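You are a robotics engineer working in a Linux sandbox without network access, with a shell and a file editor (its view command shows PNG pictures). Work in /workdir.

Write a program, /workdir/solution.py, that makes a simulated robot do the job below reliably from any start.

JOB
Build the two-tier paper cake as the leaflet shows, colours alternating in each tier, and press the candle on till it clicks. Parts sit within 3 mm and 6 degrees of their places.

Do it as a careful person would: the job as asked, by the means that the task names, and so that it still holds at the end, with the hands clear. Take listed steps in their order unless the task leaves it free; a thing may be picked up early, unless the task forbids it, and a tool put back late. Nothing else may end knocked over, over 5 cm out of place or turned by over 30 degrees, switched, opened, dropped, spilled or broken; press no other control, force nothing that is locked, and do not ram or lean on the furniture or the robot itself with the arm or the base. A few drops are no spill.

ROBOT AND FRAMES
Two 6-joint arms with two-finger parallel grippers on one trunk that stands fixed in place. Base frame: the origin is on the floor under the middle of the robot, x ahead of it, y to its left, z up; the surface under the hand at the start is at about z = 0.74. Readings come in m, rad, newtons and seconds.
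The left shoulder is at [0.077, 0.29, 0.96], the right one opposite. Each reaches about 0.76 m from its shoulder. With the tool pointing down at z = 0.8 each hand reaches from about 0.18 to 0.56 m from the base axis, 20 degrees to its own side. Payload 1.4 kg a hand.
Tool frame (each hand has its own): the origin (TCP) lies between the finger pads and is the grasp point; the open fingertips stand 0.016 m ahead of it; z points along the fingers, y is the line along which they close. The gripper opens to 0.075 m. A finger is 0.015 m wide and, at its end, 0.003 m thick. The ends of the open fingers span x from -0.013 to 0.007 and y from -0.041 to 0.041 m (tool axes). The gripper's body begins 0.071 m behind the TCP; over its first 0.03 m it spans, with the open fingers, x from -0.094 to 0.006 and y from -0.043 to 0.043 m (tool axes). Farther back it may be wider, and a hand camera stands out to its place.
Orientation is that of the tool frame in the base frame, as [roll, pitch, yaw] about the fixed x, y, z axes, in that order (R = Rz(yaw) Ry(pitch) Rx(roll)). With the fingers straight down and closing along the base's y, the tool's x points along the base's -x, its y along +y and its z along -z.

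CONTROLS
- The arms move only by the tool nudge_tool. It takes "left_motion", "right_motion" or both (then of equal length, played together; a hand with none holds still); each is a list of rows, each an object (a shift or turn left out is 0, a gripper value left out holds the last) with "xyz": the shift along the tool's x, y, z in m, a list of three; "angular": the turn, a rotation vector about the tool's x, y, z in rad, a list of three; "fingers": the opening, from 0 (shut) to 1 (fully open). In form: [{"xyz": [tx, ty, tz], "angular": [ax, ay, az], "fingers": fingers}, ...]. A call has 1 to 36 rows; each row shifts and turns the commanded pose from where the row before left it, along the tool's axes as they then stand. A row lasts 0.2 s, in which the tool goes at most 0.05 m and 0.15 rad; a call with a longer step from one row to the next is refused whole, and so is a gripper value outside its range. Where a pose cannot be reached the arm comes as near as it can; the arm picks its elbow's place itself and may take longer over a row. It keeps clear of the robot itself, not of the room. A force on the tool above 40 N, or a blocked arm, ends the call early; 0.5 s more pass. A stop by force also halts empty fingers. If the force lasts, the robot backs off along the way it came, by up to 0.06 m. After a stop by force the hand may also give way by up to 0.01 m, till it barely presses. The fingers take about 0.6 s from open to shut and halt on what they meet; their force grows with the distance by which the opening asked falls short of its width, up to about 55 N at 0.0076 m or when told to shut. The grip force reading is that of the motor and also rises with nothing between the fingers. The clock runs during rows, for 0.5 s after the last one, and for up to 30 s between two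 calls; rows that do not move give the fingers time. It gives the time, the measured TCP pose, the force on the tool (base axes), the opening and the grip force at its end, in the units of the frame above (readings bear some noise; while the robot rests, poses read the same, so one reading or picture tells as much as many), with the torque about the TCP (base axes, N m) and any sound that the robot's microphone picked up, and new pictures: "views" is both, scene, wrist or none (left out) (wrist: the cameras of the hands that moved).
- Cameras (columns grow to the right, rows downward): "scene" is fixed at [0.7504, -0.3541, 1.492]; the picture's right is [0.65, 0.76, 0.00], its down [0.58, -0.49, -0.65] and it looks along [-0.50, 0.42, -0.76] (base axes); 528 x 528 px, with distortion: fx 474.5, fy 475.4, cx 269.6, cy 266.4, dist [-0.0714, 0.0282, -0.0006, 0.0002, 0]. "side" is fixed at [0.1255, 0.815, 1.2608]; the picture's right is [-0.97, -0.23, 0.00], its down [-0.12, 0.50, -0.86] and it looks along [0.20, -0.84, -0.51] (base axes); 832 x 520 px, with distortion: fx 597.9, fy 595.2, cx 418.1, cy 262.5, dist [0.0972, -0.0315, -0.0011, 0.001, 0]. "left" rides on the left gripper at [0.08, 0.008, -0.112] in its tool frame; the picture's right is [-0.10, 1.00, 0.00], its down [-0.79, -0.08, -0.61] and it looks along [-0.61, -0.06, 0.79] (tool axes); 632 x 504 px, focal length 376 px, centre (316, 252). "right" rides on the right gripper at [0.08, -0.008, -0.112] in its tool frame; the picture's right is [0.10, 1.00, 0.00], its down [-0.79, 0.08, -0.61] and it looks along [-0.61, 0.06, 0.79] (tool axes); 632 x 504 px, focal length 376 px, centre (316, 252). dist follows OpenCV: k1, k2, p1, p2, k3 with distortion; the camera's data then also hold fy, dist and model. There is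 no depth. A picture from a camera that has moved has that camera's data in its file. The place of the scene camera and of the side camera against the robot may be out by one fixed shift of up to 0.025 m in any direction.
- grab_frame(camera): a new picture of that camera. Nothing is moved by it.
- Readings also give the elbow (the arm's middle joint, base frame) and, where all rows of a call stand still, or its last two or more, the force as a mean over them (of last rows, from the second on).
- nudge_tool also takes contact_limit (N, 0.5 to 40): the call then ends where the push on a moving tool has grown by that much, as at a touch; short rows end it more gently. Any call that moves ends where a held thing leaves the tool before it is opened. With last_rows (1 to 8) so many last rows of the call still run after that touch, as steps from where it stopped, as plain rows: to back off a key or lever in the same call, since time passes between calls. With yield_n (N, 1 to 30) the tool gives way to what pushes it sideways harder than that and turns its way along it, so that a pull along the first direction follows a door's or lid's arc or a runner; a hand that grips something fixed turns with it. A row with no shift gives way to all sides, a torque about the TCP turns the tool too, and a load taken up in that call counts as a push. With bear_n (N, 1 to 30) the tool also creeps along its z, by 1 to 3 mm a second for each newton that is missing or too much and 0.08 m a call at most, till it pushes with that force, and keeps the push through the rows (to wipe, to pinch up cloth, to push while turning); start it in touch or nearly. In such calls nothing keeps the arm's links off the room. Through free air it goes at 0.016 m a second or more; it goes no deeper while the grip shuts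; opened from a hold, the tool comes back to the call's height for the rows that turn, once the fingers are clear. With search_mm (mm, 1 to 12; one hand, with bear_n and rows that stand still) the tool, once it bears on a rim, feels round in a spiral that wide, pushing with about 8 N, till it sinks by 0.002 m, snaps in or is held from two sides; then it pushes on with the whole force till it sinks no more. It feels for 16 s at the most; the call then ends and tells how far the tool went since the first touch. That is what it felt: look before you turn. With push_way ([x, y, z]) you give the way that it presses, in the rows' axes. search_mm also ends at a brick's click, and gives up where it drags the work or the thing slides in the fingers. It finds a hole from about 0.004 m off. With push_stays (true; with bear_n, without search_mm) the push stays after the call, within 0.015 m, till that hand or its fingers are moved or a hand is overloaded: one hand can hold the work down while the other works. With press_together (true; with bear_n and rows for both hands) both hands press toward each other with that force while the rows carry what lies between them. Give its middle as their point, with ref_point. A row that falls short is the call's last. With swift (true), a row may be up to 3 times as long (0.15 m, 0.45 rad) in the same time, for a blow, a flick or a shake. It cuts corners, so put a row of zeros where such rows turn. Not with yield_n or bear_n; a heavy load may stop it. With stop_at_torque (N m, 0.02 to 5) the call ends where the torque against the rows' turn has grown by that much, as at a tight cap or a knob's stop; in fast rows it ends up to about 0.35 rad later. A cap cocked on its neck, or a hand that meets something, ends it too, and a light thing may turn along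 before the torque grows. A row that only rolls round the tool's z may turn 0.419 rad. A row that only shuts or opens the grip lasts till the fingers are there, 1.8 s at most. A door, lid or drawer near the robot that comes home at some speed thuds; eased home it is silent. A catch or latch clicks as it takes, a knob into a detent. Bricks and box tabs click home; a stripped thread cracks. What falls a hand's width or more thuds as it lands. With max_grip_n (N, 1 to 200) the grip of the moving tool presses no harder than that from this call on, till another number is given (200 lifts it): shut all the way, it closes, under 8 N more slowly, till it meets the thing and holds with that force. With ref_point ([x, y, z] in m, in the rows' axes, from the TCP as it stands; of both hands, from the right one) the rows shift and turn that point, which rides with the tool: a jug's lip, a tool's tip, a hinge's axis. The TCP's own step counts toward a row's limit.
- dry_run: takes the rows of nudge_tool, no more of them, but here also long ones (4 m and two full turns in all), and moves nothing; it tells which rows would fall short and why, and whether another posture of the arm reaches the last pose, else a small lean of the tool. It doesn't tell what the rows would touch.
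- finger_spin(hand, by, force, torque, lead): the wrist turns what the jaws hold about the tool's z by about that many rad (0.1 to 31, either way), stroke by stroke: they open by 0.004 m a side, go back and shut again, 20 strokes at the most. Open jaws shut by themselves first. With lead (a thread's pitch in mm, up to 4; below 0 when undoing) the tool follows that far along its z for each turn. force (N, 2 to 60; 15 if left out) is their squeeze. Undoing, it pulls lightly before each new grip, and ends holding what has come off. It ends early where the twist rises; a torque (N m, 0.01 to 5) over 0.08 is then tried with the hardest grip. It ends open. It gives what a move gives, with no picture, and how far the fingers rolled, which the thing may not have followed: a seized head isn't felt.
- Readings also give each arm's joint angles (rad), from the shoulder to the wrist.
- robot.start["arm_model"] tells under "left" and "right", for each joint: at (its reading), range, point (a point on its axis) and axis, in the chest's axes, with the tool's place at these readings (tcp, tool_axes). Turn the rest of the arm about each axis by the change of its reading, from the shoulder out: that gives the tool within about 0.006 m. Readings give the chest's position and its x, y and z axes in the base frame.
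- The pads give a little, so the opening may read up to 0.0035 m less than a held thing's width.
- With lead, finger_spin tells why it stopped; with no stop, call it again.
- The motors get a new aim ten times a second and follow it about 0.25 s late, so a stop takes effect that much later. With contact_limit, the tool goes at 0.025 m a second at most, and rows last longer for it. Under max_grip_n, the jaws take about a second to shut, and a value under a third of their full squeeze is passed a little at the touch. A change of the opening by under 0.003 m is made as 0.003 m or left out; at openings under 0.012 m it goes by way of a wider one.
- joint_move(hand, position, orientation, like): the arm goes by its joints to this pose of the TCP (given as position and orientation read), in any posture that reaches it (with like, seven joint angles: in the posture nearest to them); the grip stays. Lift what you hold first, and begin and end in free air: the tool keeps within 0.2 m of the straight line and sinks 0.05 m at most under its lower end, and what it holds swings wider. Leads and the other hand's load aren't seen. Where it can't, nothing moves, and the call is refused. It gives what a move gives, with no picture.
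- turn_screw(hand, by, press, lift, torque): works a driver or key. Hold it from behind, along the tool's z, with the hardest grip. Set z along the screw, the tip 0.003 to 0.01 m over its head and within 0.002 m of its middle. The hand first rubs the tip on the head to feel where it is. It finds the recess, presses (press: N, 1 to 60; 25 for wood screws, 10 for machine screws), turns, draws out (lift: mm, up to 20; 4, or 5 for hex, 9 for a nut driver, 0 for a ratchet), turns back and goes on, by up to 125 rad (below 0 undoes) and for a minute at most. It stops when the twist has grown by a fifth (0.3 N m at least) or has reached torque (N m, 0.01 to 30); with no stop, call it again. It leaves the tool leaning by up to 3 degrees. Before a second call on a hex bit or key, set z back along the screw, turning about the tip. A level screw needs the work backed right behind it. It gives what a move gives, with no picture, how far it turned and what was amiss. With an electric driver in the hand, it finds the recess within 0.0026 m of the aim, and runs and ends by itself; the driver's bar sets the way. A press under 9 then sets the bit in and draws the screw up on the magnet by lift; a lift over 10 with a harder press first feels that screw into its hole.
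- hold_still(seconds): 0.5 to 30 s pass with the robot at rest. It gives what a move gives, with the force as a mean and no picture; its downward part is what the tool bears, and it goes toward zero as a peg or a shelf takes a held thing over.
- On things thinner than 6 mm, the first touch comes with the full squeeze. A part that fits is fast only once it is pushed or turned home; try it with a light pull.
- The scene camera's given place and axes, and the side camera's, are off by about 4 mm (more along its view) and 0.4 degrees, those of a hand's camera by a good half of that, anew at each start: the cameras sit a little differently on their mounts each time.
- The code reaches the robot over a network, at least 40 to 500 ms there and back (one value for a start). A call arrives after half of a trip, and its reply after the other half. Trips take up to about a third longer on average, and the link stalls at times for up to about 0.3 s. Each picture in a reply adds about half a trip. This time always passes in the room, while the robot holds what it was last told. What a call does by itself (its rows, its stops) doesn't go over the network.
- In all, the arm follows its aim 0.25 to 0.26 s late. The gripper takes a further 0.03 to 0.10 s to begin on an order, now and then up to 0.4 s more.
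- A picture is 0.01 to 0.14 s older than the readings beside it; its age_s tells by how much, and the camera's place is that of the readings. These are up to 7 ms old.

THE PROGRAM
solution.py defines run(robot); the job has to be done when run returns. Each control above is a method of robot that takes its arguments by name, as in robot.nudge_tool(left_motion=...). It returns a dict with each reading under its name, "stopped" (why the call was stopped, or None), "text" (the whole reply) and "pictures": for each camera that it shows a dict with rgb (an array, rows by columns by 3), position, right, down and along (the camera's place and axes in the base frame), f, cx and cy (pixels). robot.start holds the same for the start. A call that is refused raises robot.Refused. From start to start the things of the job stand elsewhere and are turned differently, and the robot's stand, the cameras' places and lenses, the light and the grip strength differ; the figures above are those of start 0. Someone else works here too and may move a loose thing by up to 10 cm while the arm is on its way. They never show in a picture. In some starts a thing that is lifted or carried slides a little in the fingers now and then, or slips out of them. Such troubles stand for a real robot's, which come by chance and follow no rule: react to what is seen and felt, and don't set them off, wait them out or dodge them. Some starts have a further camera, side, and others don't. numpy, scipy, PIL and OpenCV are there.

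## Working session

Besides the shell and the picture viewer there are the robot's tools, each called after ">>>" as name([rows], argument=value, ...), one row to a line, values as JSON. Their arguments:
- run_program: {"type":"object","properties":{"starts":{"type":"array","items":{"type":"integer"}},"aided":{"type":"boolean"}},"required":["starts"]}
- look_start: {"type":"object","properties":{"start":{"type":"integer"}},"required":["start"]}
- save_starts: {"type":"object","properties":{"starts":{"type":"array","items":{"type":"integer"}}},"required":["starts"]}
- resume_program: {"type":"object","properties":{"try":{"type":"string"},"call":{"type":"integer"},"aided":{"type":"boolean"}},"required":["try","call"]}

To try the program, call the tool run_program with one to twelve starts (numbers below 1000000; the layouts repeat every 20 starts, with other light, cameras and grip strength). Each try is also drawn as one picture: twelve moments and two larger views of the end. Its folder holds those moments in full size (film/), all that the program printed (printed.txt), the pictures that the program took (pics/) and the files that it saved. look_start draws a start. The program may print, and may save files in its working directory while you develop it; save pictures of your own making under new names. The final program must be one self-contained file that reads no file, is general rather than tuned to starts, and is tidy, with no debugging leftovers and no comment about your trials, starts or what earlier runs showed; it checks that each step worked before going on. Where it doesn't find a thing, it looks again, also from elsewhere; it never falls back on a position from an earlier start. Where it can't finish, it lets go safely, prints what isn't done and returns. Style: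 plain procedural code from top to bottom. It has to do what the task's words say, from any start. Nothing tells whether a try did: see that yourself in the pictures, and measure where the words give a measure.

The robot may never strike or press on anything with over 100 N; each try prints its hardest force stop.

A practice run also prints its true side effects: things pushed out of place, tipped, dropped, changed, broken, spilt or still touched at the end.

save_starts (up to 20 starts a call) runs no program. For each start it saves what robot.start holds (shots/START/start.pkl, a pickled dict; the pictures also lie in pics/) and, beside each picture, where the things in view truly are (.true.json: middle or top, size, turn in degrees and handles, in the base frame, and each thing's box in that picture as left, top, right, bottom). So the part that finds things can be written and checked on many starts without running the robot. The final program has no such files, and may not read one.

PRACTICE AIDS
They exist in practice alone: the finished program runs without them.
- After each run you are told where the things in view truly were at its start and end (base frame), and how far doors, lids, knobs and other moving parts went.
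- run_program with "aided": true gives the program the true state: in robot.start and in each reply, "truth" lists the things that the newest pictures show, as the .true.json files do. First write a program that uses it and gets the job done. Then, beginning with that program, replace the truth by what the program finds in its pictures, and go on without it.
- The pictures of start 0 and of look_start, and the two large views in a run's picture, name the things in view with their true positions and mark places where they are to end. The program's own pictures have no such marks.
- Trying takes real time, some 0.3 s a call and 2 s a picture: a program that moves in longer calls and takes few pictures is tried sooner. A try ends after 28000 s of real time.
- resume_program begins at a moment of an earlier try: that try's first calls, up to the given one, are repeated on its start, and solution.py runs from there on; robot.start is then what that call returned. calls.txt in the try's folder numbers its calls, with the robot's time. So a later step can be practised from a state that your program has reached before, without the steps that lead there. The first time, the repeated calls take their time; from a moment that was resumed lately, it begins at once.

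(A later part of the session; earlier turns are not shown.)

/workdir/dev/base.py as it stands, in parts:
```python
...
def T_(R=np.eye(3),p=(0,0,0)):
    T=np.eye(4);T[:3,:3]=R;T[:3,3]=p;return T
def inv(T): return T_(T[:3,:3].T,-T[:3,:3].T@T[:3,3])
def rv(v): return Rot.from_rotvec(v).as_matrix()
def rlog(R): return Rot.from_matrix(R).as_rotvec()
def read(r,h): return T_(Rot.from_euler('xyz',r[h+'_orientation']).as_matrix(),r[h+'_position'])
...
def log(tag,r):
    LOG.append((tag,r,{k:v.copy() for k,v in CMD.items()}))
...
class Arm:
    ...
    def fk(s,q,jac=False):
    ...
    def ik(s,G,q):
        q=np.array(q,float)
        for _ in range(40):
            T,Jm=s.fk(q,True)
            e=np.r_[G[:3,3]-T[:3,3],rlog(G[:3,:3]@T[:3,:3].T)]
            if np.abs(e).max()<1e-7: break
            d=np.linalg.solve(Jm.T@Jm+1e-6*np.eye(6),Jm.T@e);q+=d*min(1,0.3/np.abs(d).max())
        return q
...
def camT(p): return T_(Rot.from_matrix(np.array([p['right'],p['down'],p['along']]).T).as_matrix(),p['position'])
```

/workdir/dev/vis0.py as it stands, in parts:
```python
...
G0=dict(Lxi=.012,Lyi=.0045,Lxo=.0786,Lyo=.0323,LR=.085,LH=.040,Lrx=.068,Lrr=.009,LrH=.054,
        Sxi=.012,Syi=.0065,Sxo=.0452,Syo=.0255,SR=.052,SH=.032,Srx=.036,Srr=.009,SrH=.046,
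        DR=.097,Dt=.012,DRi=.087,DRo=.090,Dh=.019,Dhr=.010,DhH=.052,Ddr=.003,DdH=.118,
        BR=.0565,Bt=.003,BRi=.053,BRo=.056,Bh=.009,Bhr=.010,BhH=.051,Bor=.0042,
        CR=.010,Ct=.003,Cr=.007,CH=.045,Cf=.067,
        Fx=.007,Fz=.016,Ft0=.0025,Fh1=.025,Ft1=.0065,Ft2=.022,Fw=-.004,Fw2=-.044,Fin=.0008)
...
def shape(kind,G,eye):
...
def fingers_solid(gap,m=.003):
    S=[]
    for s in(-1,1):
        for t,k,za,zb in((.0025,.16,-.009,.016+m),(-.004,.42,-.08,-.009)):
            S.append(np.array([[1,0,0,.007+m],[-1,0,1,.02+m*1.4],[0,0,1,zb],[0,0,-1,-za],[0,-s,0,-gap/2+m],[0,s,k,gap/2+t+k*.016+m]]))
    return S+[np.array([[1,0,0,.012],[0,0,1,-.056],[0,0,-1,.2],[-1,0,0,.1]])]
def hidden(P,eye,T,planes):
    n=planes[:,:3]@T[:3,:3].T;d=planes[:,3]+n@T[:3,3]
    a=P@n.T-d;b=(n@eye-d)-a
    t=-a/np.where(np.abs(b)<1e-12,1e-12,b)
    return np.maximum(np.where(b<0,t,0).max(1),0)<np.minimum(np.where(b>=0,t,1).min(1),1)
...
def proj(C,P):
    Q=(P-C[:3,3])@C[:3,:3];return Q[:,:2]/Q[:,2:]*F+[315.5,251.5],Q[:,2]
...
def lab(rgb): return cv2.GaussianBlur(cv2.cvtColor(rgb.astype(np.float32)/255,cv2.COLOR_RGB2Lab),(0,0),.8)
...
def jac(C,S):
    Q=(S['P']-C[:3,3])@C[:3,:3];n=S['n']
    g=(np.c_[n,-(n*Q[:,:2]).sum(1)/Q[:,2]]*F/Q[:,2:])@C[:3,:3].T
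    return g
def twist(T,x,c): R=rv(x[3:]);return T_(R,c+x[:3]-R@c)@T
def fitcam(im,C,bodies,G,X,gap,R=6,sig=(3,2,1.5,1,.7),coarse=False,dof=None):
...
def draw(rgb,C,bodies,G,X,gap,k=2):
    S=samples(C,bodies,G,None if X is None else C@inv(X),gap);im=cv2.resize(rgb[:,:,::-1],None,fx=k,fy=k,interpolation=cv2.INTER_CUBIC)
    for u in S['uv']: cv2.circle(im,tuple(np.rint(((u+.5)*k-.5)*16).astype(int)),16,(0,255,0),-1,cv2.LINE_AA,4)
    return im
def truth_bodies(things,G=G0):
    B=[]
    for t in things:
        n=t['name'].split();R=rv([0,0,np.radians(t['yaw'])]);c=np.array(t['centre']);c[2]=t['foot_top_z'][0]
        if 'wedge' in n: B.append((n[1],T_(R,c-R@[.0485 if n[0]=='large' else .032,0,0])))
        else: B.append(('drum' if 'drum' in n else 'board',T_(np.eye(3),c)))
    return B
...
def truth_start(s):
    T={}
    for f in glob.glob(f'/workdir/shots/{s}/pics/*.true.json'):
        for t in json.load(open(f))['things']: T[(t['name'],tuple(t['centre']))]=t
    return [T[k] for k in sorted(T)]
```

View /workdir/tmp/m.png

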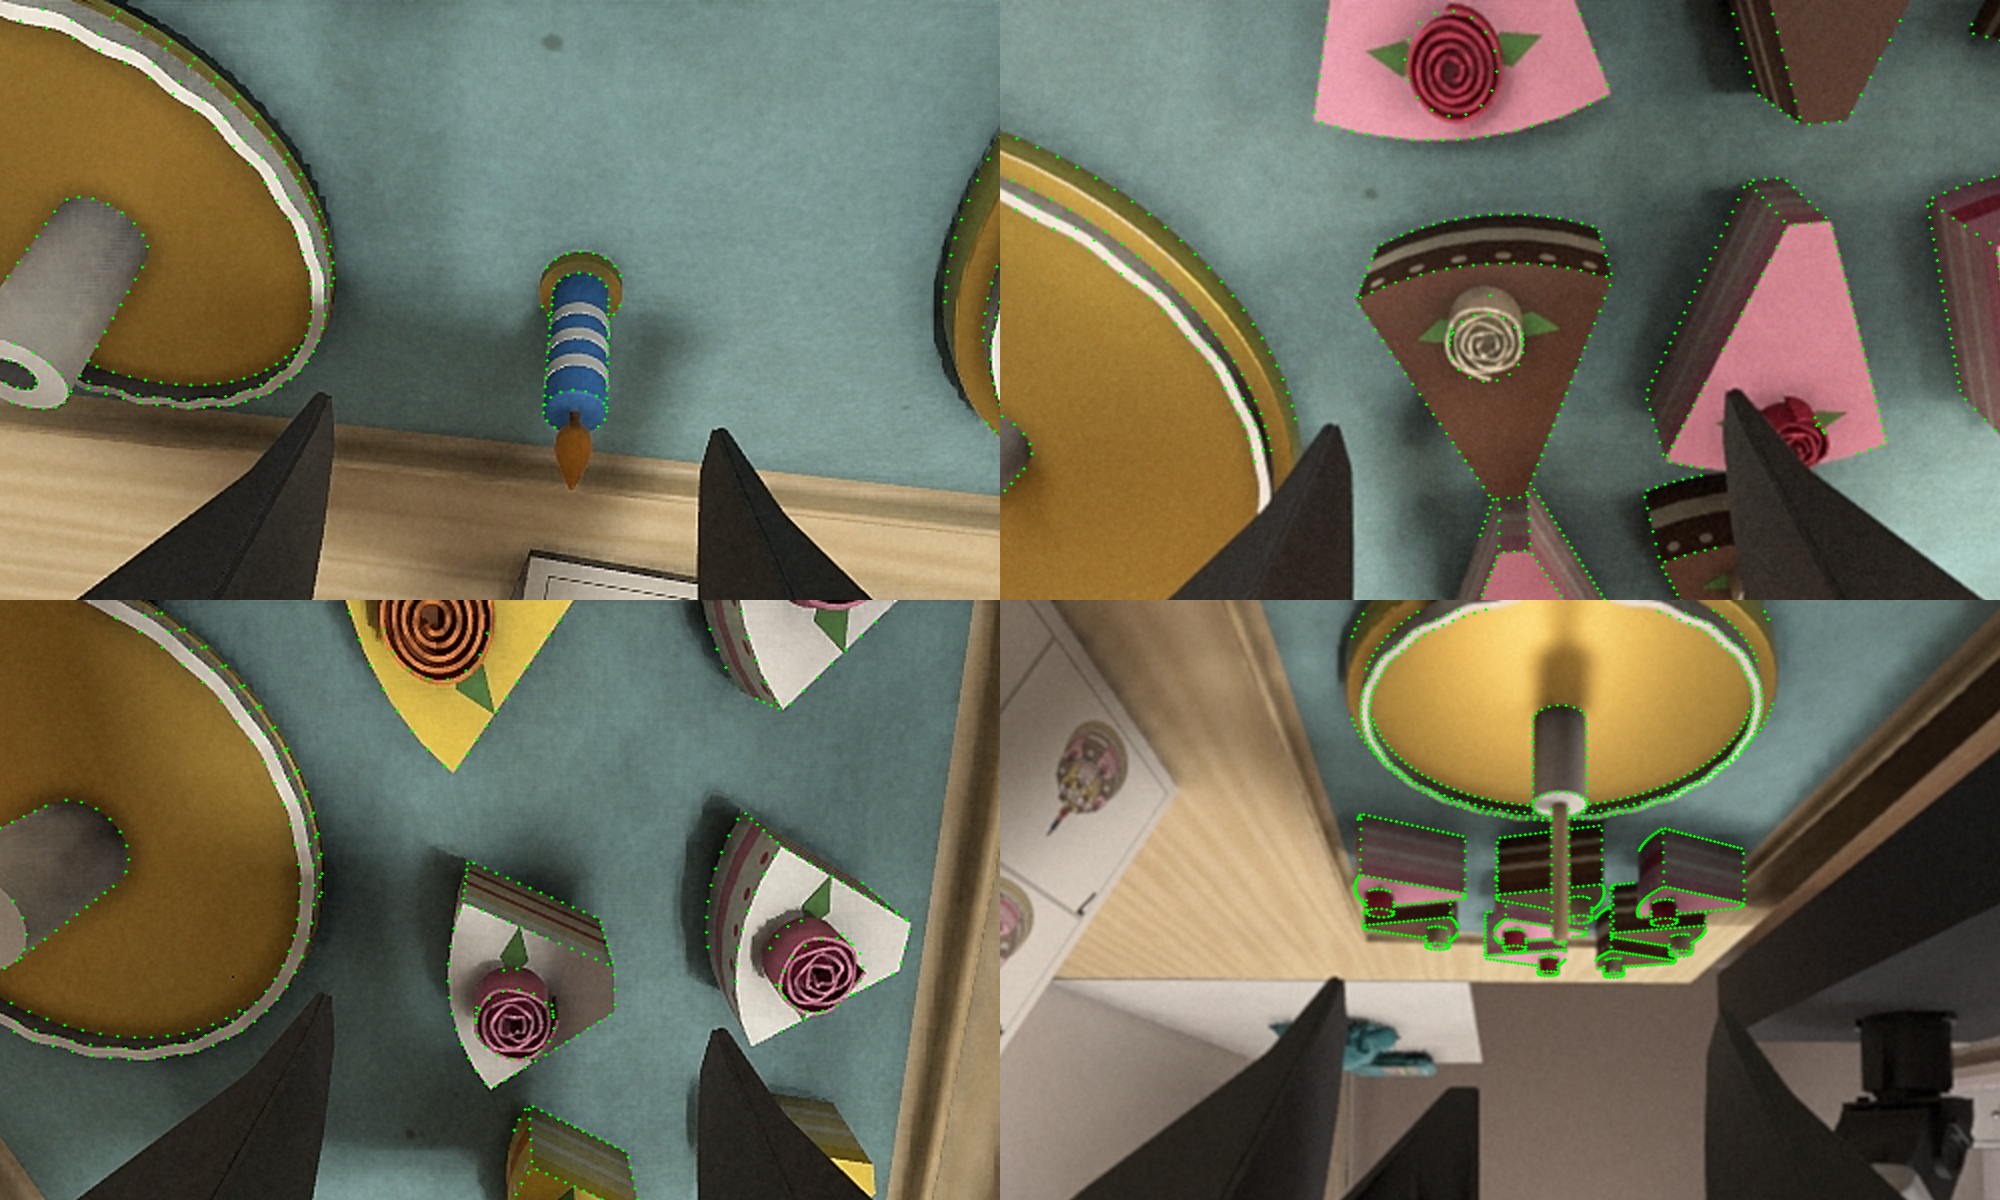

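```bash
cd /workdir; export OMP_NUM_THREADS=1; cat > dev/ba3.py <<'E'
from vis0 import *
G=dict(pickle.load(open('tmp/ba2.pkl','rb'))[0]);keys=['Ft0','Fh1','Ft1','Ft2','Fw','Fw2','Fin','Fx','Fz']
grp={}
def add(k,r,h): p=r['pictures'][h];grp.setdefault(k,dict(X=inv(read(r,h))@camT(p),V=[]))['V'].append((lab(p['rgb']),r[h+'_finger_gap'],p['rgb']))
for s in range(20):
    d=pickle.load(open(f'shots/{s}/start.pkl','rb'))
    for h in('left','right'): add((s,h),d,h)
L=pickle.load(open('runs/005_start4/log.pkl','rb'))
for i in(2,3,4): add((4,'left'),L[i][1],'left')
for i in(7,8,9): add((4,'right'),L[i][1],'right')
for g in grp.values(): g['X0']=g['X'].copy()
fb=lambda gap:[('finger+',T_(p=[0,gap/2,0])),('finger-',T_(p=[0,-gap/2,0]))]
for it in range(8):
    nk=len(keys);N=nk+6*len(grp);H=np.zeros((N,N));b=np.zeros(N);d=np.zeros(N);e=np.zeros(N);stat={}
    for gi,g in enumerate(grp.values()):
        o=nk+6*gi;C=g['X']
        for im,gap,_ in g['V']:
            bod=fb(gap)
            if it==0: C=g['X']=fitcam(im,C,bod,G,None,0,20,(8,6,4,3),dof=[.002]*3+[.003]*3)[0]
            _,S,q=fitcam(im,C,bod,G,None,0,7 if it<3 else 4,(3,2) if it<3 else (1.5,1),dof=[1e-5]*6)
            gj=jac(C,S);r=((S['obs']-S['uv'])*S['n']).sum(1);w=S['w']/(1+(r/(2 if it<3 else .8))**2)/4
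            Jm=np.zeros((len(r),N));Jm[:,o:o+6]=-np.c_[gj,np.cross(S['P']-C[:3,3],gj)]
            for j in(0,1):
                m=np.flatnonzero(S['bi']==j);E0=shape(bod[j][0],G,0)[0][S['ei'][m],:3]
                for ki,k in enumerate(keys): Jm[m,ki]=((shape(bod[j][0],{**G,k:G[k]+1e-5},0)[0][S['ei'][m],:3]-E0)/1e-5*gj[m]).sum(1)
            H+=(Jm.T*w)@Jm;b+=(Jm.T*w)@r
            for t,rr,w_ in zip(S['tg'],r,S['w']): stat.setdefault(t,[]).append((rr,w_))
        d[o:o+6]=1/np.array([.0014]*3+[.003]*3)**2;e[o:o+3]=g['X0'][:3,3]-g['X'][:3,3];e[o+3:o+6]=rlog(g['X0'][:3,:3]@g['X'][:3,:3].T)
    d[:nk]=1/.003**2;d[nk-2:nk]=1/.0001**2;e[:nk]=[G0[k]-G[k] for k in keys]
    x=np.linalg.solve(H+np.diag(d),b+d*e)
    for ki,k in enumerate(keys): G[k]+=x[ki]
    for gi,g in enumerate(grp.values()): g['X']=twist(g['X'],x[nk+6*gi:nk+6*gi+6],g['X'][:3,3])
print({k:round(float(G[k])*1e3,2) for k in keys})
for t,a in sorted(stat.items()): a=np.array(a);print(t,len(a),'w%.2f'%a[:,1].mean(),'med %.2f mad %.2f'%(np.median(a[a[:,1]>.3,0]),np.median(np.abs(a[a[:,1]>.3,0]))))
D=np.array([np.r_[(g['X'][:3,3]-g['X0'][:3,3])*1e3,np.degrees(rlog(g['X'][:3,:3]@g['X0'][:3,:3].T))] for g in grp.values()]);print(D[:10].round(2));print(D[::2].mean(0),D[1::2].mean(0),D.std(0))
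g=grp[4,'right'];cv2.imwrite('tmp/m.png',np.hstack([draw(g['V'][k][2],g['X'],fb(g['V'][k][1]),G,None,0,3)[520:1100,400:1400] for k in(1,3)]))
pickle.dump((G,{k:g['X'] for k,g in grp.items()}),open('tmp/ba3.pkl','wb'))
E
time python3 dev/ba3.py; cat > dev/kin1.py <<'E'
from vis0 import *
G,B,V=pickle.load(open('tmp/ba2.pkl','rb'));_,X=pickle.load(open('tmp/ba3.pkl','rb'))
for v in V:
    a=Arm(pickle.load(open(f"shots/{v['st']}/start.pkl",'rb')),v['h']);q=a.ik(v['read'],v['joints']);T=v['C']@inv(X[v['st'],v['h']])
    print(v['st'],v['i'],v['h'][0],q.round(2),'dq',((a.ik(T,q)-q)*1e3).round(0),'dp',((T[:3,3]-v['read'][:3,3])*1e3).round(1))
E
python3 dev/kin1.py | sort -k1,1 -k3,3 -s
```

```text
{'Ft0': 2.67, 'Fh1': 27.06, 'Ft1': 7.52, 'Ft2': 22.09, 'Fw': -5.81, 'Fw2': -40.13, 'Fin': 1.49, 'Fx': 6.84, 'Fz': 15.85}
Fin 1472 w0.79 med 0.03 mad 0.30
Fo1 1104 w0.80 med -0.01 mad 0.11
Fo2 1012 w0.81 med -0.01 mad 0.12
Ftip 184 w0.74 med -0.34 mad 0.42
Ftip2 460 w0.76 med -0.18 mad 0.35
[[ 4.95 -0.91 -0.83  0.06  0.11  0.03]
 [ 0.66  0.43  1.55  0.04  0.05 -0.04]
 [ 1.94  2.6  -1.46 -0.07  0.04 -0.06]
 [-0.41  1.08  3.58 -0.05  0.06 -0.01]
 [ 0.91 -2.46  1.07  0.04  0.07  0.09]
 [ 0.61 -1.16  2.11  0.01  0.06  0.06]
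 [-0.69  2.34 -0.46 -0.08 -0.03 -0.06]
 [ 0.28  0.74  3.06  0.02  0.05 -0.04]
 [ 0.25  1.37 -1.66 -0.12 -0.03 -0.04]
 [ 0.58  0.26 -2.63 -0.06 -0.04  0.04]]
[ 0.6036 -0.0092  0.4167  0.0008  0.0342 -0.0014] [ 0.9592 -0.3608  1.0868  0.0247  0.0478  0.0021] [1.6302 1.3877 1.5296 0.0539 0.0425 0.0538]
10 0 l [0.33 0.29 1.55 1.29 1.57 0.32] dq [-15.  71. -81.  85.  15.  19.] dp [ 2.2  6.1 -0.1]
10 2 l [0.5  0.58 1.18 1.36 1.57 0.48] dq [ -21.   83. -117.  110.   19.   13.] dp [ 4.6  9.5 -1.3]
10 3 l [0.46 0.82 0.94 1.43 1.52 0.47] dq [ -15.  114. -182.  148.   22.   19.] dp [ 3.7  8.5 -1.8]
10 7 l [0.41 0.46 1.5  1.09 1.63 0.42] dq [-14.  76. -96. 102.  18.  17.] dp [ 1.8  7.3 -2.5]
10 8 l [ 0.51  0.4   1.69  0.98  1.63 -0.49] dq [-24.  67. -76.  91.  16.  17.] dp [ 1.2 10.8 -2.2]
10 10 l [ 0.02  0.26  1.82  0.97  1.59 -0.02] dq [  5.  72. -77.  81.  11.  28.] dp [ 0.2 -1.  -1.9]
10 11 l [0.09 0.26 2.03 0.77 1.58 0.08] dq [ -9.  68. -79.  93.   9.  22.] dp [-1.1  3.3 -0. ]
10 12 l [-0.24  0.35  1.89  0.78  1.56  0.77] dq [ 17.  64. -81.  93.  11.  40.] dp [ 0.8 -5.  -1.7]
10 13 l [-0.02  0.29  2.02  0.75  1.56 -1.54] dq [  3.  67. -76.  89.   8.  43.] dp [-3.   0.3 -4.1]
10 14 l [-0.19 -0.09  1.99  1.12  1.55 -0.24] dq [ 20.  70. -51.  57.  10.  46.] dp [ 0.1 -5.  -1.9]
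10 0 r [0.78 0.31 1.53 1.3  1.57 0.77] dq [-17.  33. -34.  48.  11.  10.] dp [ 3.3 -6.4 -1.1]
10 1 r [0.   0.07 1.88 1.21 1.58 0.03] dq [  5.  36. -37.  37.   8.  36.] dp [0.8 1.6 1.1]
10 15 r [0.22 0.62 1.32 1.19 1.58 0.21] dq [ -8.  40. -62.  56.   9.  21.] dp [ 1.9 -3.2  0.5]
10 16 r [0.22 0.67 1.45 1.02 1.57 0.21] dq [ -7.  41. -69.  72.  10.  23.] dp [ 0.8 -3.3  1.8]
10 17 r [0.26 0.41 1.95 0.44 1.66 0.23] dq [ -9.  37. -47.  57.   2.  20.] dp [-0.3 -3.3 -3.6]
10 18 r [0.43 0.37 1.83 0.94 1.59 0.42] dq [-15.  36. -42.  41.  12.  15.] dp [ 4.  -5.  -0.7]
10 19 r [0.44 0.42 1.9  0.83 1.59 0.43] dq [-16.  34. -48.  56.  11.  15.] dp [ 2.8 -5.3  1.1]
10 20 r [ 0.59  0.43  1.94  0.8   1.58 -0.76] dq [-19.  30. -33.  40.  10.  19.] dp [ 1.5 -7.  -0.9]
10 21 r [0.49 0.84 1.13 1.15 1.58 0.44] dq [ -6.  45. -74.  67.  12.   9.] dp [ 1.9 -3.9 -0.6]
10 22 r [0.56 0.55 1.73 0.57 1.77 0.51] dq [-16.  35. -46.  63.  -2.  13.] dp [ 0.2 -6.9 -4.1]
4 0 l [0.22 0.14 1.61 1.38 1.58 0.21] dq [  9.  10. -14.  12.  23. -20.] dp [0.9 2.3 0.9]
4 24 l [ 0.24  0.21  2.15  0.75  1.55 -1.42] dq [ 11.   8. -13.  15.  14. -21.] dp [ 1.4 -1.1  1.2]
4 25 l [-0.08  0.18  2.02  0.84  1.3  -1.29] dq [ 13.   6.  -8.  11.  16. -18.] dp [ 0.5 -1.1  0.2]
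4 26 l [ 0.01  0.21  1.96  0.95  1.56 -0.8 ] dq [ 11.   7. -11.  12.  16. -19.] dp [1.2 0.  1.2]
4 27 l [ 0.17  0.31  1.83  0.91  1.55 -0.21] dq [  8.  10. -16.  16.  22. -21.] dp [1.  1.9 1. ]
4 28 l [0.02 0.27 1.98 0.71 1.56 0.06] dq [ 13.  10. -16.  18.  21. -20.] dp [-0.1  0.3  0.5]
4 29 l [ 0.12 -0.15  2.34  0.72  1.68  0.57] dq [ 10.   9. -11.  15.  23. -20.] dp [-0.6  2.2  0.7]
4 30 l [0.1  0.02 2.12 0.79 1.84 0.96] dq [ 10.  12. -15.  20.  21. -20.] dp [-1.4  1.4  0.4]
4 31 l [-0.08  0.17  2.04  0.89  1.68  1.23] dq [ 16.  13. -17.  22.  22. -19.] dp [-1.7 -0.8 -0. ]
4 0 r [0.61 0.39 1.42 1.32 1.58 0.6 ] dq [-24.  49. -59.  72.   2.  -8.] dp [ 2.7 -8.6 -0.2]
4 14 r [ 0.32  0.1   1.97  0.71  0.76 -1.09] dq [-24.  58. -59.  90. -10. -15.] dp [ 1.  -6.9 -5.2]
4 17 r [ 0.33  0.1   1.96  0.71  0.77 -1.09] dq [-21.  58. -59.  91. -13. -18.] dp [ 0.2 -5.9 -5.2]
4 20 r [ 0.32  0.1   1.97  0.72  0.76 -1.09] dq [-19.  58. -60.  92. -11. -18.] dp [-0.  -5.7 -5. ]
4 41 r [0.59 0.18 2.15 0.9  1.89 1.83] dq [-35.  42. -42.  53.   3. -16.] dp [  2.7 -10.2  -1.3]
4 42 r [ 0.44 -0.01  2.22  0.8   1.88  1.22] dq [-26.  45. -38.  48.  -7. -12.] dp [-0.2 -6.5 -2.2]
4 43 r [0.54 0.21 2.03 0.81 1.69 0.91] dq [-31.  43. -44.  60.  -0. -12.] dp [ 1.7 -9.9 -1.6]
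4 44 r [0.54 0.23 1.89 0.87 1.65 0.49] dq [-29.  45. -48.  66.  -2.  -9.] dp [ 1.3 -9.8 -1.5]
4 45 r [ 0.44  0.15  2.09  0.62  1.56 -0.03] dq [-22.  48. -48.  66. -10.  -9.] dp [-0.7 -6.6 -3.2]
4 46 r [ 0.53  0.02  2.19  0.62  1.45 -0.35] dq [-35.  48. -40.  61. -12. -16.] dp [ 0.3 -9.8 -4.3]
4 47 r [ 0.57 -0.09  2.23  0.73  1.34 -0.72] dq [-38.  49. -37.  62.  -8. -20.] dp [  0.5 -10.6  -3.6]
4 48 r [ 0.61 -0.04  2.18  0.86  1.27 -1.11] dq [-38.  48. -36.  65.  -5. -19.] dp [  0.2 -11.   -2.9]
4 50 r [1.07 0.41 1.56 1.18 1.86 1.6 ] dq [-36.  28. -17.  52.   7. -18.] dp [  7.7 -15.9  -5. ]
4 51 r [0.92 0.22 1.81 0.94 1.85 1.05] dq [-32.  30. -20.  49.  -1. -23.] dp [  3.6 -13.7  -5.2]
4 52 r [1.   0.23 1.85 0.82 1.79 0.76] dq [-40.  29. -16.  50.  -4. -26.] dp [  6.1 -16.3  -6.3]
4 54 r [ 0.82  0.3   1.71  0.94  1.54 -0.15] dq [-31.  38. -34.  66.  -4. -18.] dp [  2.4 -12.9  -3.6]
4 55 r [ 0.83  0.5   1.45  1.17  1.56 -0.52] dq [-30.  41. -45.  70.   1. -10.] dp [  3.8 -12.7  -1.6]
4 56 r [ 0.98  0.3   1.7   0.99  1.44 -0.74] dq [-37.  38. -32.  74.  -2. -22.] dp [  5.1 -15.7  -4.3]
4 57 r [ 1.03  0.28  1.73  1.08  1.51 -1.06] dq [-40.  34. -25.  65.  -1. -21.] dp [  5.9 -15.9  -3.5]
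real	0m3.676s
user	0m3.364s
sys	0m0.320s
```

View /workdir/tmp/m.png

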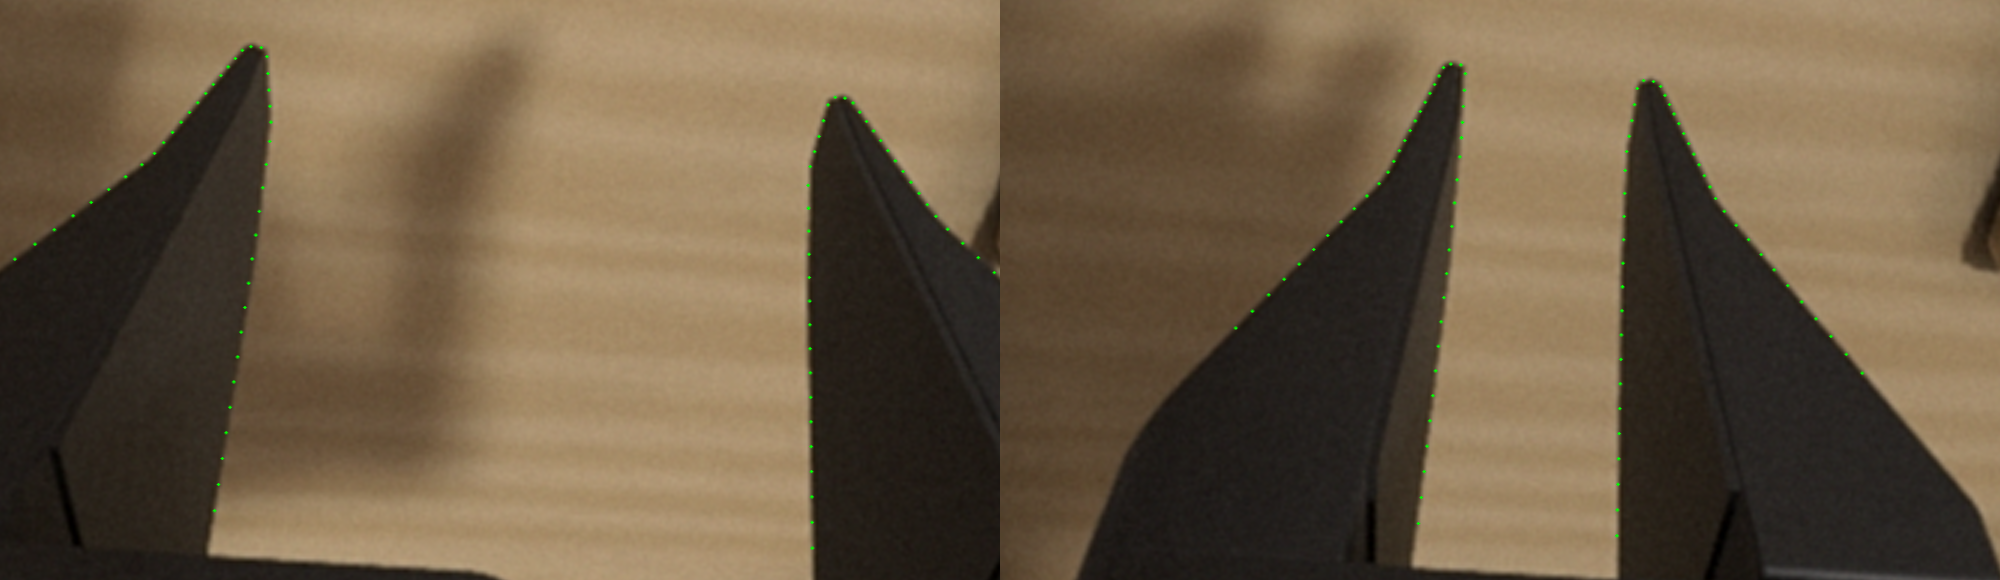

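```bash
cd /workdir; export OMP_NUM_THREADS=1; cat > dev/kin2.py <<'E'
from vis0 import *
from scipy.optimize import least_squares
G,B,V=pickle.load(open('tmp/ba2.pkl','rb'));_,X=pickle.load(open('tmp/ba3.pkl','rb'))
def torque(a,q):
    T,Jm=a.fk(q,True);T0=np.eye(4);P=[];A=[]
    for i in range(6):
        A.append(T0[:3,:3]@a.ax[i]);P.append(T0[:3,:3]@a.pt[i]+T0[:3,3]);R=rv(a.ax[i]*(q[i]-a.at[i]));T0=T0@T_(R,a.pt[i]-R@a.pt[i])
    ms=[(1,(P[1]+P[2])/2,1.4),(2,(P[2]+P[3])/2,1.0),(3,P[4],.8),(5,T[:3,3]-.1*T[:3,2],.8)]
    return np.array([sum(m*9.81*np.cross(p-P[i],-Z)@A[i] for k,p,m in ms if k>=i) for i in range(6)])
for key in((10,'left'),(10,'right'),(4,'left'),(4,'right')):
    a=Arm(pickle.load(open(f"shots/{key[0]}/start.pkl",'rb')),key[1]);D=[]
    for v in V:
        if (v['st'],v['h'])==key: q=a.ik(v['read'],v['joints']);D.append((q,v['C'],torque(a,q)))
    for name,on in(('dq',[1,0,0,0,0]),('dq+base t',[1,1,0,0,0]),('dq+base t,r',[1,1,1,0,0]),('dq+t+sag',[1,1,0,1,0]),('dq+t,r+sag',[1,1,1,1,0]),('all+mount',[1,1,1,1,1]),('dq+t+mount',[1,1,0,0,1])):
        sg=np.r_[[.05]*6,[.03*on[1]]*3,[.03*on[2]]*3,[.01*on[3]]*6,[.002*on[4]]*3,[.005*on[4]]*3]
        def res(z):
            x=z*sg;o=[]
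            for q,C,tq in D:
                T=T_(rv(x[9:12]),x[6:9])@a.fk(q+x[:6]+x[12:18]*tq)@T_(rv(x[21:]),x[18:21]);M=C@inv(X[key])
                o+=[(T[:3,3]-M[:3,3])*1e3/.5,np.degrees(rlog(T[:3,:3]@M[:3,:3].T))/.15]
            return np.r_[np.concatenate(o),z]
        s=least_squares(res,np.zeros(24));r=s.fun[:-24].reshape(-1,6)*np.repeat([.5,.15],3)
        print(key,name.ljust(12),'rms',np.sqrt((r**2).mean(0)).round(2),' '.join(f'{v:.0f}' for v in (s.x*sg*1e3)[sg>0]))
E
python3 dev/kin2.py
```

```text
(10, 'left') dq           rms [3.1  4.99 2.95 0.39 0.25 0.34] -10 64 -73 83 10 22
(10, 'left') dq+base t    rms [0.41 0.85 0.89 0.22 0.2  0.34] 5 0 24 55 13 36 21 1 2
(10, 'left') dq+base t,r  rms [0.41 0.67 0.69 0.13 0.17 0.33] -6 10 23 59 5 33 32 6 -2 5 -14 -7
(10, 'left') dq+t+sag     rms [0.35 0.68 0.67 0.18 0.21 0.34] 7 -18 23 58 13 38 22 1 0 0 1 1 5 10 10
(10, 'left') dq+t,r+sag   rms [0.38 0.57 0.65 0.1  0.14 0.33] -4 1 33 63 5 34 31 7 -3 6 -13 -7 0 1 -2 9 10 10
(10, 'left') all+mount    rms [0.37 0.57 0.66 0.1  0.14 0.33] -4 0 33 63 7 34 32 6 -3 5 -13 -7 -0 1 -2 6 10 10 -0 -0 -0 2 -0 -0
(10, 'left') dq+t+mount   rms [0.4  0.78 0.85 0.2  0.19 0.34] 4 2 21 60 12 35 21 1 2 -0 -0 1 -0 -4 -0
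(10, 'right') dq           rms [1.66 2.5  1.76 0.17 0.4  0.3 ] -11 32 -42 48 8 18
(10, 'right') dq+base t    rms [1.19 0.91 0.94 0.11 0.39 0.3 ] 1 1 6 36 8 29 11 -0 -0
(10, 'right') dq+base t,r  rms [1.18 0.72 0.69 0.09 0.38 0.3 ] -2 -2 5 37 -1 29 12 -10 -3 -10 -2 2
(10, 'right') dq+t+sag     rms [0.75 0.97 0.9  0.12 0.25 0.3 ] 2 -3 -1 42 8 30 11 -1 -2 0 0 0 20 3 -0
(10, 'right') dq+t,r+sag   rms [0.72 0.77 0.63 0.11 0.25 0.3 ] -2 -2 -6 42 -1 30 13 -11 -5 -10 -3 3 -0 -0 1 19 5 0
(10, 'right') all+mount    rms [0.7  0.77 0.6  0.11 0.24 0.3 ] -3 -2 -7 41 -3 28 13 -10 -6 -9 -4 2 -0 0 1 18 11 -0 1 1 -1 2 2 0
(10, 'right') dq+t+mount   rms [0.85 0.94 0.84 0.1  0.37 0.3 ] -1 0 0 42 2 27 11 -1 -6 0 0 -5 6 -2 0
(4, 'left') dq           rms [0.61 0.93 0.26 0.18 0.21 0.12] 11 9 -13 15 20 -21
(4, 'left') dq+base t    rms [0.27 0.76 0.27 0.16 0.17 0.11] 0 -3 6 8 19 -31 4 -4 1
(4, 'left') dq+base t,r  rms [0.32 0.63 0.26 0.16 0.15 0.12] -1 3 4 8 26 -31 6 -11 3 -8 -4 -2
(4, 'left') dq+t+sag     rms [0.16 0.55 0.21 0.09 0.14 0.11] 1 -18 4 11 19 -31 5 -4 -0 -0 1 1 9 13 -0
(4, 'left') dq+t,r+sag   rms [0.2  0.48 0.19 0.08 0.12 0.11] -2 -3 5 11 24 -30 11 -9 1 -6 -8 -3 -0 1 -0 9 13 0
(4, 'left') all+mount    rms [0.16 0.43 0.15 0.05 0.05 0.12] 3 -12 9 11 21 -25 6 -6 1 -5 -3 -4 0 1 -0 7 5 0 -0 0 -0 -4 -2 0
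(4, 'left') dq+t+mount   rms [0.26 0.49 0.23 0.06 0.1  0.11] 8 -2 7 9 17 -23 4 -1 1 -1 1 -0 -4 -3 0
(4, 'right') dq           rms [1.97 3.08 1.13 0.27 0.52 0.41] -28 42 -39 66 -1 -9
(4, 'right') dq+base t    rms [0.67 0.78 0.95 0.24 0.14 0.18] 3 7 15 45 -2 20 16 -3 2
(4, 'right') dq+base t,r  rms [0.6  0.69 0.28 0.09 0.1  0.15] -6 13 14 50 -13 19 30 -6 -1 -3 -16 7
(4, 'right') dq+t+sag     rms [0.56 0.65 0.82 0.19 0.16 0.18] 1 -14 3 53 -2 18 16 -2 -0 -0 2 2 4 -1 1
(4, 'right') dq+t,r+sag   rms [0.52 0.61 0.21 0.07 0.07 0.15] -8 12 -3 52 -14 16 31 -5 -2 -3 -17 6 -0 0 3 6 5 0
(4, 'right') all+mount    rms [0.48 0.52 0.21 0.07 0.06 0.15] -7 7 11 53 -15 17 33 -6 -3 -4 -19 7 -0 0 0 8 9 1 0 -0 -1 -0 0 0
(4, 'right') dq+t+mount   rms [0.67 0.78 0.91 0.23 0.13 0.18] 3 8 15 45 -2 19 16 -3 3 0 0 0 1 -2 0
```

>>> save_starts(starts=[20,23,24,28,29,30,31,32,36,37,38,40,43,44,48,49,50,51,56,58])

```text
shots/20: start.pkl, pics/000_scene.true.json, pics/000_right.true.json, pics/000_left.true.json, pics/000_side.true.json
shots/23: start.pkl, pics/000_scene.true.json, pics/000_right.true.json, pics/000_left.true.json, pics/000_side.true.json
shots/24: start.pkl, pics/000_scene.true.json, pics/000_right.true.json, pics/000_left.true.json, pics/000_side.true.json
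shots/28: start.pkl, pics/000_scene.true.json, pics/000_right.true.json, pics/000_left.true.json, pics/000_side.true.json
shots/29: start.pkl, pics/000_scene.true.json, pics/000_right.true.json, pics/000_left.true.json, pics/000_side.true.json
shots/30: start.pkl, pics/000_scene.true.json, pics/000_right.true.json, pics/000_left.true.json, pics/000_side.true.json
shots/31: start.pkl, pics/000_scene.true.json, pics/000_right.true.json, pics/000_left.true.json, pics/000_side.true.json
shots/32: start.pkl, pics/000_scene.true.json, pics/000_right.true.json, pics/000_left.true.json, pics/000_side.true.json
shots/36: start.pkl, pics/000_scene.true.json, pics/000_right.true.json, pics/000_left.true.json, pics/000_side.true.json
shots/37: start.pkl, pics/000_scene.true.json, pics/000_right.true.json, pics/000_left.true.json, pics/000_side.true.json
shots/38: start.pkl, pics/000_scene.true.json, pics/000_right.true.json, pics/000_left.true.json, pics/000_side.true.json
shots/40: start.pkl, pics/000_scene.true.json, pics/000_right.true.json, pics/000_left.true.json, pics/000_side.true.json
shots/43: start.pkl, pics/000_scene.true.json, pics/000_right.true.json, pics/000_left.true.json, pics/000_side.true.json
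shots/44: start.pkl, pics/000_scene.true.json, pics/000_right.true.json, pics/000_left.true.json, pics/000_side.true.json
shots/48: start.pkl, pics/000_scene.true.json, pics/000_right.true.json, pics/000_left.true.json, pics/000_side.true.json
shots/49: start.pkl, pics/000_scene.true.json, pics/000_right.true.json, pics/000_left.true.json, pics/000_side.true.json
shots/50: start.pkl, pics/000_scene.true.json, pics/000_right.true.json, pics/000_left.true.json, pics/000_side.true.json
shots/51: start.pkl, pics/000_scene.true.json, pics/000_right.true.json, pics/000_left.true.json, pics/000_side.true.json
shots/56: start.pkl, pics/000_scene.true.json, pics/000_right.true.json, pics/000_left.true.json, pics/000_side.true.json
shots/58: start.pkl, pics/000_scene.true.json, pics/000_right.true.json, pics/000_left.true.json, pics/000_side.true.json
```

```bash
cd /workdir; export OMP_NUM_THREADS=1; cat > dev/col1.py <<'E'
from vis0 import *
G=pickle.load(open('tmp/ba3.pkl','rb'))[0]
out=[]
for f in sorted(glob.glob('shots/*/start.pkl')):
    s=int(f.split('/')[1]);r=pickle.load(open(f,'rb'));B=truth_bodies(truth_start(s))
    for h in('left','right'):
        p=r['pictures'][h];C0=camT(p);X=inv(read(r,h))@C0;im=lab(p['rgb']);gap=.075
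        C=fitcam(im,C0,B,G,X,gap,50,coarse=True)[0];C=fitcam(im,C,B,G,X,gap,20,coarse=True)[0]
        C=fitcam(im,C,B,G,X,gap,14,(6,4,3))[0]
        for _ in range(2): C,S,q=fitcam(im,C,B,G,X,gap)
        D=C@inv(X);M=read(r,h)
        print(s,h[0],len(S['P']),round(q,2),((D[:3,3]-M[:3,3])*1e3).round(0),np.degrees(rlog(D[:3,:3]@M[:3,:3].T)).round(1),end=' | ')
        out.append(dict(st=s,h=h,C=C,X=X,q=q,n=len(S['P'])))
pickle.dump(out,open('tmp/col1.pkl','wb'))
E
time python3 dev/col1.py
```

```text
0 l 937 0.68 [-7. -4.  2.] [-2.4 -0.2  2.3] | 0 r 1351 0.71 [-3.  3. -3.] [ 0.4  1.1 -2.3] | 1 l 1357 0.69 [-0.  4.  3.] [1.6 0.3 0.3] | 1 r 332 0.55 [ 7.  3. 17.] [-3.2  2.2  2. ] | 10 l 1023 0.71 [ 2.  7. -2.] [2.3 4.  2. ] | 10 r 1109 0.72 [ 1. -4. -2.] [-2.3  1.7 -1.5] | 11 l 770 0.71 [ 2.  5. -3.] [ 0.3  2.1 -0.1] | 11 r 776 0.74 [ 1. -8. -1.] [-1.8  1.4 -0.8] | 12 l 1705 0.67 [-1. -2.  3.] [-0.8 -0.8  0.8] | 12 r 1130 0.68 [-1.  7. -4.] [ 0.8 -3.6 -0.1] | 13 l 287 0.75 [ 3. -8. -4.] [-1.5  2.2 -2.4] | 13 r 265 0.76 [-5. -6.  3.] [-1.2 -1.3  1.3] | 14 l 1465 0.72 [ 2.  4. -1.] [1.2 2.4 1.5] | 14 r 362 0.75 [ 1.  5. -3.] [0.9 1.5 0.1] | 15 l 1534 0.74 [ 1.  6. -1.] [ 1.7  3.6 -0.5] | 15 r 1223 0.71 [ 2. -2.  3.] [-1.5 -0.   1.9] | 16 l 1107 0.7 [ 1. -5. -1.] [ 1.7 -3.4  1.6] | 16 r 976 0.68 [  6. -17.  -4.] [-3.2  4.   1.3] | 17 l 1132 0.72 [-2. -1.  2.] [-1.1 -2.7 -0.4] | 17 r 1141 0.7 [ 7. -7. -3.] [-2.   0.6  0.7] | 18 l 1545 0.69 [ 3.  3. -2.] [ 2.5 -0.1 -3.5] | 18 r 1078 0.71 [-0.  2. -1.] [ 0.5 -1.2  0.8] | 19 l 511 0.73 [ 1. -0. -1.] [-2.1 -1.  -0.2] | 19 r 485 0.74 [-5.  2.  2.] [-0.6  1.  -1.5] | 2 l 1313 0.7 [-1. -6. -1.] [-1.2 -2.6  0.4] | 2 r 564 0.73 [ 1. -1.  0.] [ 0.3  0.9 -0.2] | 20 l 571 0.7 [ 1.  0. -3.] [-2.2 -0.4  2.5] | 20 r 1390 0.7 [-4.  0. -1.]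 [ 0.8  1.  -2.1] | 23 l 1706 0.72 [-6.  0.  3.] [-2.4  1.3  1.2] | 23 r 1144 0.72 [ 3.  0. -3.] [-0.6  0.1  1. ] | 24 l 973 0.75 [ 2.  4. -3.] [ 1.8 -0.3 -1.7] | 24 r 1044 0.73 [  1. -11.   3.] [-2.8  3.  -0.7] | 28 l 967 0.73 [-2. -2.  3.] [-0.9 -1.6  4.9] | 28 r 964 0.74 [ 1. -5. -1.] [-2.1 -0.1  5.5] | 29 l 1600 0.71 [-3. -5. -1.] [-1.6  0.4  3. ] | 29 r 1145 0.73 [ 1.  1. -4.] [ 1.6 -1.   2. ] | 3 l 1149 0.72 [1. 2. 2.] [-2.5  0.4  1.3] | 3 r 1342 0.71 [ 1.  0. -4.] [-0.7 -0.3  0.9] | 30 l 1171 0.73 [-0.  3.  2.] [1.9 4.3 2. ] | 30 r 1096 0.67 [ 5. -6. -4.] [-2.1  1.7 -1.7] | 31 l 1471 0.73 [2. 6. 1.] [ 1.4  1.9 -0.5] | 31 r 807 0.73 [-1. -6.  0.] [-1.6  1.3 -1.1] | 32 l 1470 0.67 [-4. -2.  3.] [-0.9 -1.4  0.5] | 32 r 1273 0.68 [-5. 10. -0.] [ 1.1 -3.5 -0.4] | 36 l 1162 0.69 [-2. -5.  3.] [ 1.8 -3.5  1.3] | 36 r 1031 0.67 [  8. -15.  -5.] [-2.8  4.1  1.2] | 37 l 1521 0.67 [-3. -4. -1.] [-1.4 -2.5 -0.9] | 37 r 969 0.7 [ 4. -5. -3.] [-1.8  1.2  0.6] | 38 l 866 0.71 [-2.  1.  0.] [ 2.2  0.1 -3.6] | 38 r 1301 0.73 [-2.  5. -4.] [ 0.5 -1.3  0.8] | 4 l 1046 0.7 [1. 3. 3.] [ 1.7  0.3 -1.6] | 4 r 781 0.72 [ 2. -8.  3.] [-2.1  2.8 -0.9] | 40 l 729 0.71 [-4. -4. -2.] [-2.6 -0.6  2.3] | 40 r 1258 0.72 [ 1.  1. -2.] [ 0.8  1.1 -2.3] | 43 l 1638 0.67 [-3.  1.  1.] [-2.6  1.4  1.2] | 43 r 1155 0.71 [-1. -3.  1.] [-0.7  0.1  0.8] | 44 l 894 0.73 [-1.  1. -3.] [ 1.3 -0.  -1.7] | 44 r 766 0.74 [ 2. -9. -4.] [-2.1  3.2 -0.9] | 48 l 1076 0.73 [ 6. -4. -3.] [-0.8 -1.6  4.9] | 48 r 1207 0.73 [ 3. -4.  2.] [-1.8 -0.2  5.3] | 49 l 1401 0.73 [-5. -1. -1.] [-1.5  0.7  3. ] | 49 r 1122 0.71 [0. 2. 1.] [ 1.5 -1.2  1.4] | 5 l 1684 0.74 [ 1. -3. -3.] [-0.  -2.9 -3.3] | 5 r 356 0.68 [-2.  0.  0.] [ 0.1 -1.1  2.7] | 50 l 974 0.72 [ 4.  3. -2.] [2.4 4.1 2. ] | 50 r 1183 0.71 [ 1. -9. -2.] [-1.8  1.5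 -1.5] | 51 l 909 0.72 [-0.  3.  1.] [ 1.2  2.3 -0.4] | 51 r 1254 0.71 [-1. -3. -2.] [-2.   1.2 -1. ] | 56 l 1311 0.67 [-5. -3.  3.] [ 1.7 -3.5  1.4] | 56 r 957 0.67 [  4. -10.  -3.] [-2.3  4.8  1.4] | 58 l 1064 0.69 [ 2.  4. -1.] [ 2.2  0.5 -3.7] | 58 r 1314 0.68 [-2.  5. -2.] [ 0.7 -0.9  0.5] | 6 l 541 0.71 [  3. -14.   1.] [-3.6  4.1 -3.4] | 6 r 1221 0.7 [ 0. -1.  1.] [-1.4 -2.2 -0.7] | 7 l 1285 0.71 [ 2. -1. -0.] [ 1.9 -1.6 -0.7] | 7 r 478 0.75 [-0. -5. -2.] [-1.5 -1.   4.8] | 8 l 698 0.72 [-1.  0.  0.] [-0.8 -1.8  4.6] | 8 r 1154 0.73 [ 3. -6. -4.] [-1.9 -0.4  5.3] | 9 l 1394 0.7 [-2. -2. -1.] [-1.5  0.8  3.1] | 9 r 1172 0.73 [-4. -0.  1.] [ 1.3 -1.4  1.8] | 
real	0m39.871s
user	0m37.737s
sys	0m2.179s
```

```bash
cd /workdir; export OMP_NUM_THREADS=1; cat > dev/col2.py <<'E'
from vis0 import *
G=pickle.load(open('tmp/ba3.pkl','rb'))[0];V=[v for v in pickle.load(open('tmp/col1.pkl','rb')) if v['q']>.6]
rng=np.random.default_rng(0);A={}
def ring(r0,r1,z,n,a=np.pi,cx=0):
    r=rng.uniform(r0,r1,n);t=rng.uniform(-a,a,n);return np.c_[cx+r*np.cos(t),r*np.sin(t),np.full(n,z)]
def feat(rgb):
    L=np.log(cv2.GaussianBlur(rgb.astype(np.float32),(0,0),1)+4);return np.dstack([L[...,0]-L[...,1],L[...,2]-L[...,1],L[...,1]])
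for v in V:
    r=pickle.load(open(f"shots/{v['st']}/start.pkl",'rb'));rgb=r['pictures'][v['h']]['rgb'];B=truth_bodies(truth_start(v['st']));C=v['C'];eye=C[:3,3]
    f=feat(rgb);m=(f[...,0]<-.1)&(f[...,1]>-.25)&(f[...,1]<.2)&(f[...,2]>4.2)
    ref=np.median(f[m],0);A.setdefault('ref',[]).append(ref[None]);f=f-ref;A.setdefault('teal',[]).append(f[m][::200])
    mb=(f[...,1]>.25)&(f[...,0]<-.2);A.setdefault('blue',[]).append(f[mb][::3])
    sol=[(T,s) for k,T in B for s in shape(k,G,np.array([.1,0,1]))[3]]+[(C@inv(v['X']),s) for s in fingers_solid(.075)]
    def take(name,T,P):
        P=P@T[:3,:3].T+T[:3,3];d=eye-P;d/=np.linalg.norm(d,axis=1)[:,None];uv,z=proj(C,P);ok=(z>0)&(uv>3).all(1)&(uv<[628,500]).all(1)
        for TT,s in sol: ok&=~hidden(P+.002*d,eye,TT,s)
        u=np.rint(uv[ok]).astype(int);A.setdefault(name,[]).append(f[u[:,1],u[:,0]])
    for k,T in B:
        if k in('pink','brown'): take(k,T,ring(.02,.055,G['LH'],20,.25));take(k+'rose',T,ring(0,.006,.053,10,cx=.069))
        elif k in('yellow','white'): take(k,T,np.vstack([ring(.015,.024,G['SH'],10,.3),ring(.048,.050,G['SH'],10,.42)]));take(k+'rose',T,ring(0,.006,.045,10,cx=.036))
        elif k=='drum':
            take('gold',T,ring(.02,.08,.012,40));take('rim',T,ring(.0883,.0887,.019,20))
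            take('wood',T,np.c_[rng.uniform(.25,.27,20),rng.uniform(-.3,.3,20),np.zeros(20)]@T[:3,:3])
        else: take('goldB',T,ring(.02,.045,.003,20))
    take('finger',C@inv(v['X']),np.array([[.012,.05,-.03],[.012,-.05,-.03]]))
for k,a in A.items():
    a=np.concatenate(a);p=np.percentile(a,[2,16,50,84,98],axis=0).T
    print(k.ljust(11),str(len(a)).rjust(6),' | '.join(' '.join(f'{x:5.2f}' for x in row) for row in p))
E
time python3 dev/col2.py
```

```text
ref             79 -0.26 -0.22 -0.20 -0.18 -0.15 | -0.06 -0.04 -0.01  0.01  0.04 |  4.74  4.84  4.92  5.02  5.13
teal         27217 -0.02 -0.01  0.00  0.02  0.07 | -0.06 -0.02 -0.00  0.01  0.02 | -0.61 -0.31 -0.00  0.17  0.27
blue          2652 -0.40 -0.34 -0.28 -0.23 -0.20 |  0.29  0.33  0.37  0.39  0.41 | -1.25 -0.95 -0.70 -0.36 -0.16
gold          2193  0.33  0.39  0.43  0.47  0.50 | -0.86 -0.80 -0.75 -0.71 -0.58 | -0.50 -0.35 -0.11  0.19  0.51
rim           1070  0.18  0.21  0.23  0.26  0.29 | -0.13 -0.09 -0.05 -0.03 -0.01 | -0.14  0.11  0.43  0.54  0.61
wood           318  0.23  0.24  0.33  0.39  0.66 | -0.39 -0.29 -0.17 -0.05  0.05 | -1.09 -0.36  0.01  0.35  0.48
brown         1726  0.47  0.51  0.55  0.58  0.61 | -0.27 -0.24 -0.20 -0.17 -0.14 | -1.14 -0.87 -0.69 -0.54 -0.42
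brownrose      799  0.24  0.26  0.28  0.30  0.32 | -0.25 -0.20 -0.17 -0.15 -0.12 | -0.79 -0.44 -0.14  0.07  0.22
pink          2498  0.36  0.53  0.60  0.64  0.68 |  0.11  0.12  0.13  0.13  0.14 | -0.34 -0.15  0.07  0.22  0.34
pinkrose      1110  0.91  1.22  1.32  1.46  1.68 |  0.03  0.23  0.28  0.33  0.41 | -2.46 -1.86 -1.46 -1.13 -0.78
goldB          546  0.27  0.45  0.48  0.50  0.54 | -0.94 -0.87 -0.81 -0.75 -0.11 | -0.67 -0.54 -0.42 -0.24 -0.12
white         1756  0.22  0.23  0.24  0.26  0.44 | -0.08 -0.04 -0.03 -0.02  0.04 | -0.27  0.12  0.36  0.44  0.49
whiterose     1023  0.67  0.72  0.76  0.81  0.90 |  0.14  0.18  0.20  0.22  0.25 | -1.39 -1.04 -0.71 -0.50 -0.33
yellow        2267  0.30  0.34  0.36  0.38  0.48 | -1.04 -0.98 -0.91 -0.84 -0.72 | -0.28  0.09  0.29  0.37  0.43
yellowrose    1314  0.74  0.78  0.82  0.87  0.95 | -0.95 -0.80 -0.69 -0.61 -0.50 | -1.32 -0.98 -0.72 -0.53 -0.37
finger         158 -0.01  0.03  0.32  0.44  0.59 | -0.85 -0.30 -0.22 -0.00  0.20 | -0.87 -0.49 -0.13  0.22  0.44
real	0m9.232s
user	0m8.917s
sys	0m0.269s
```

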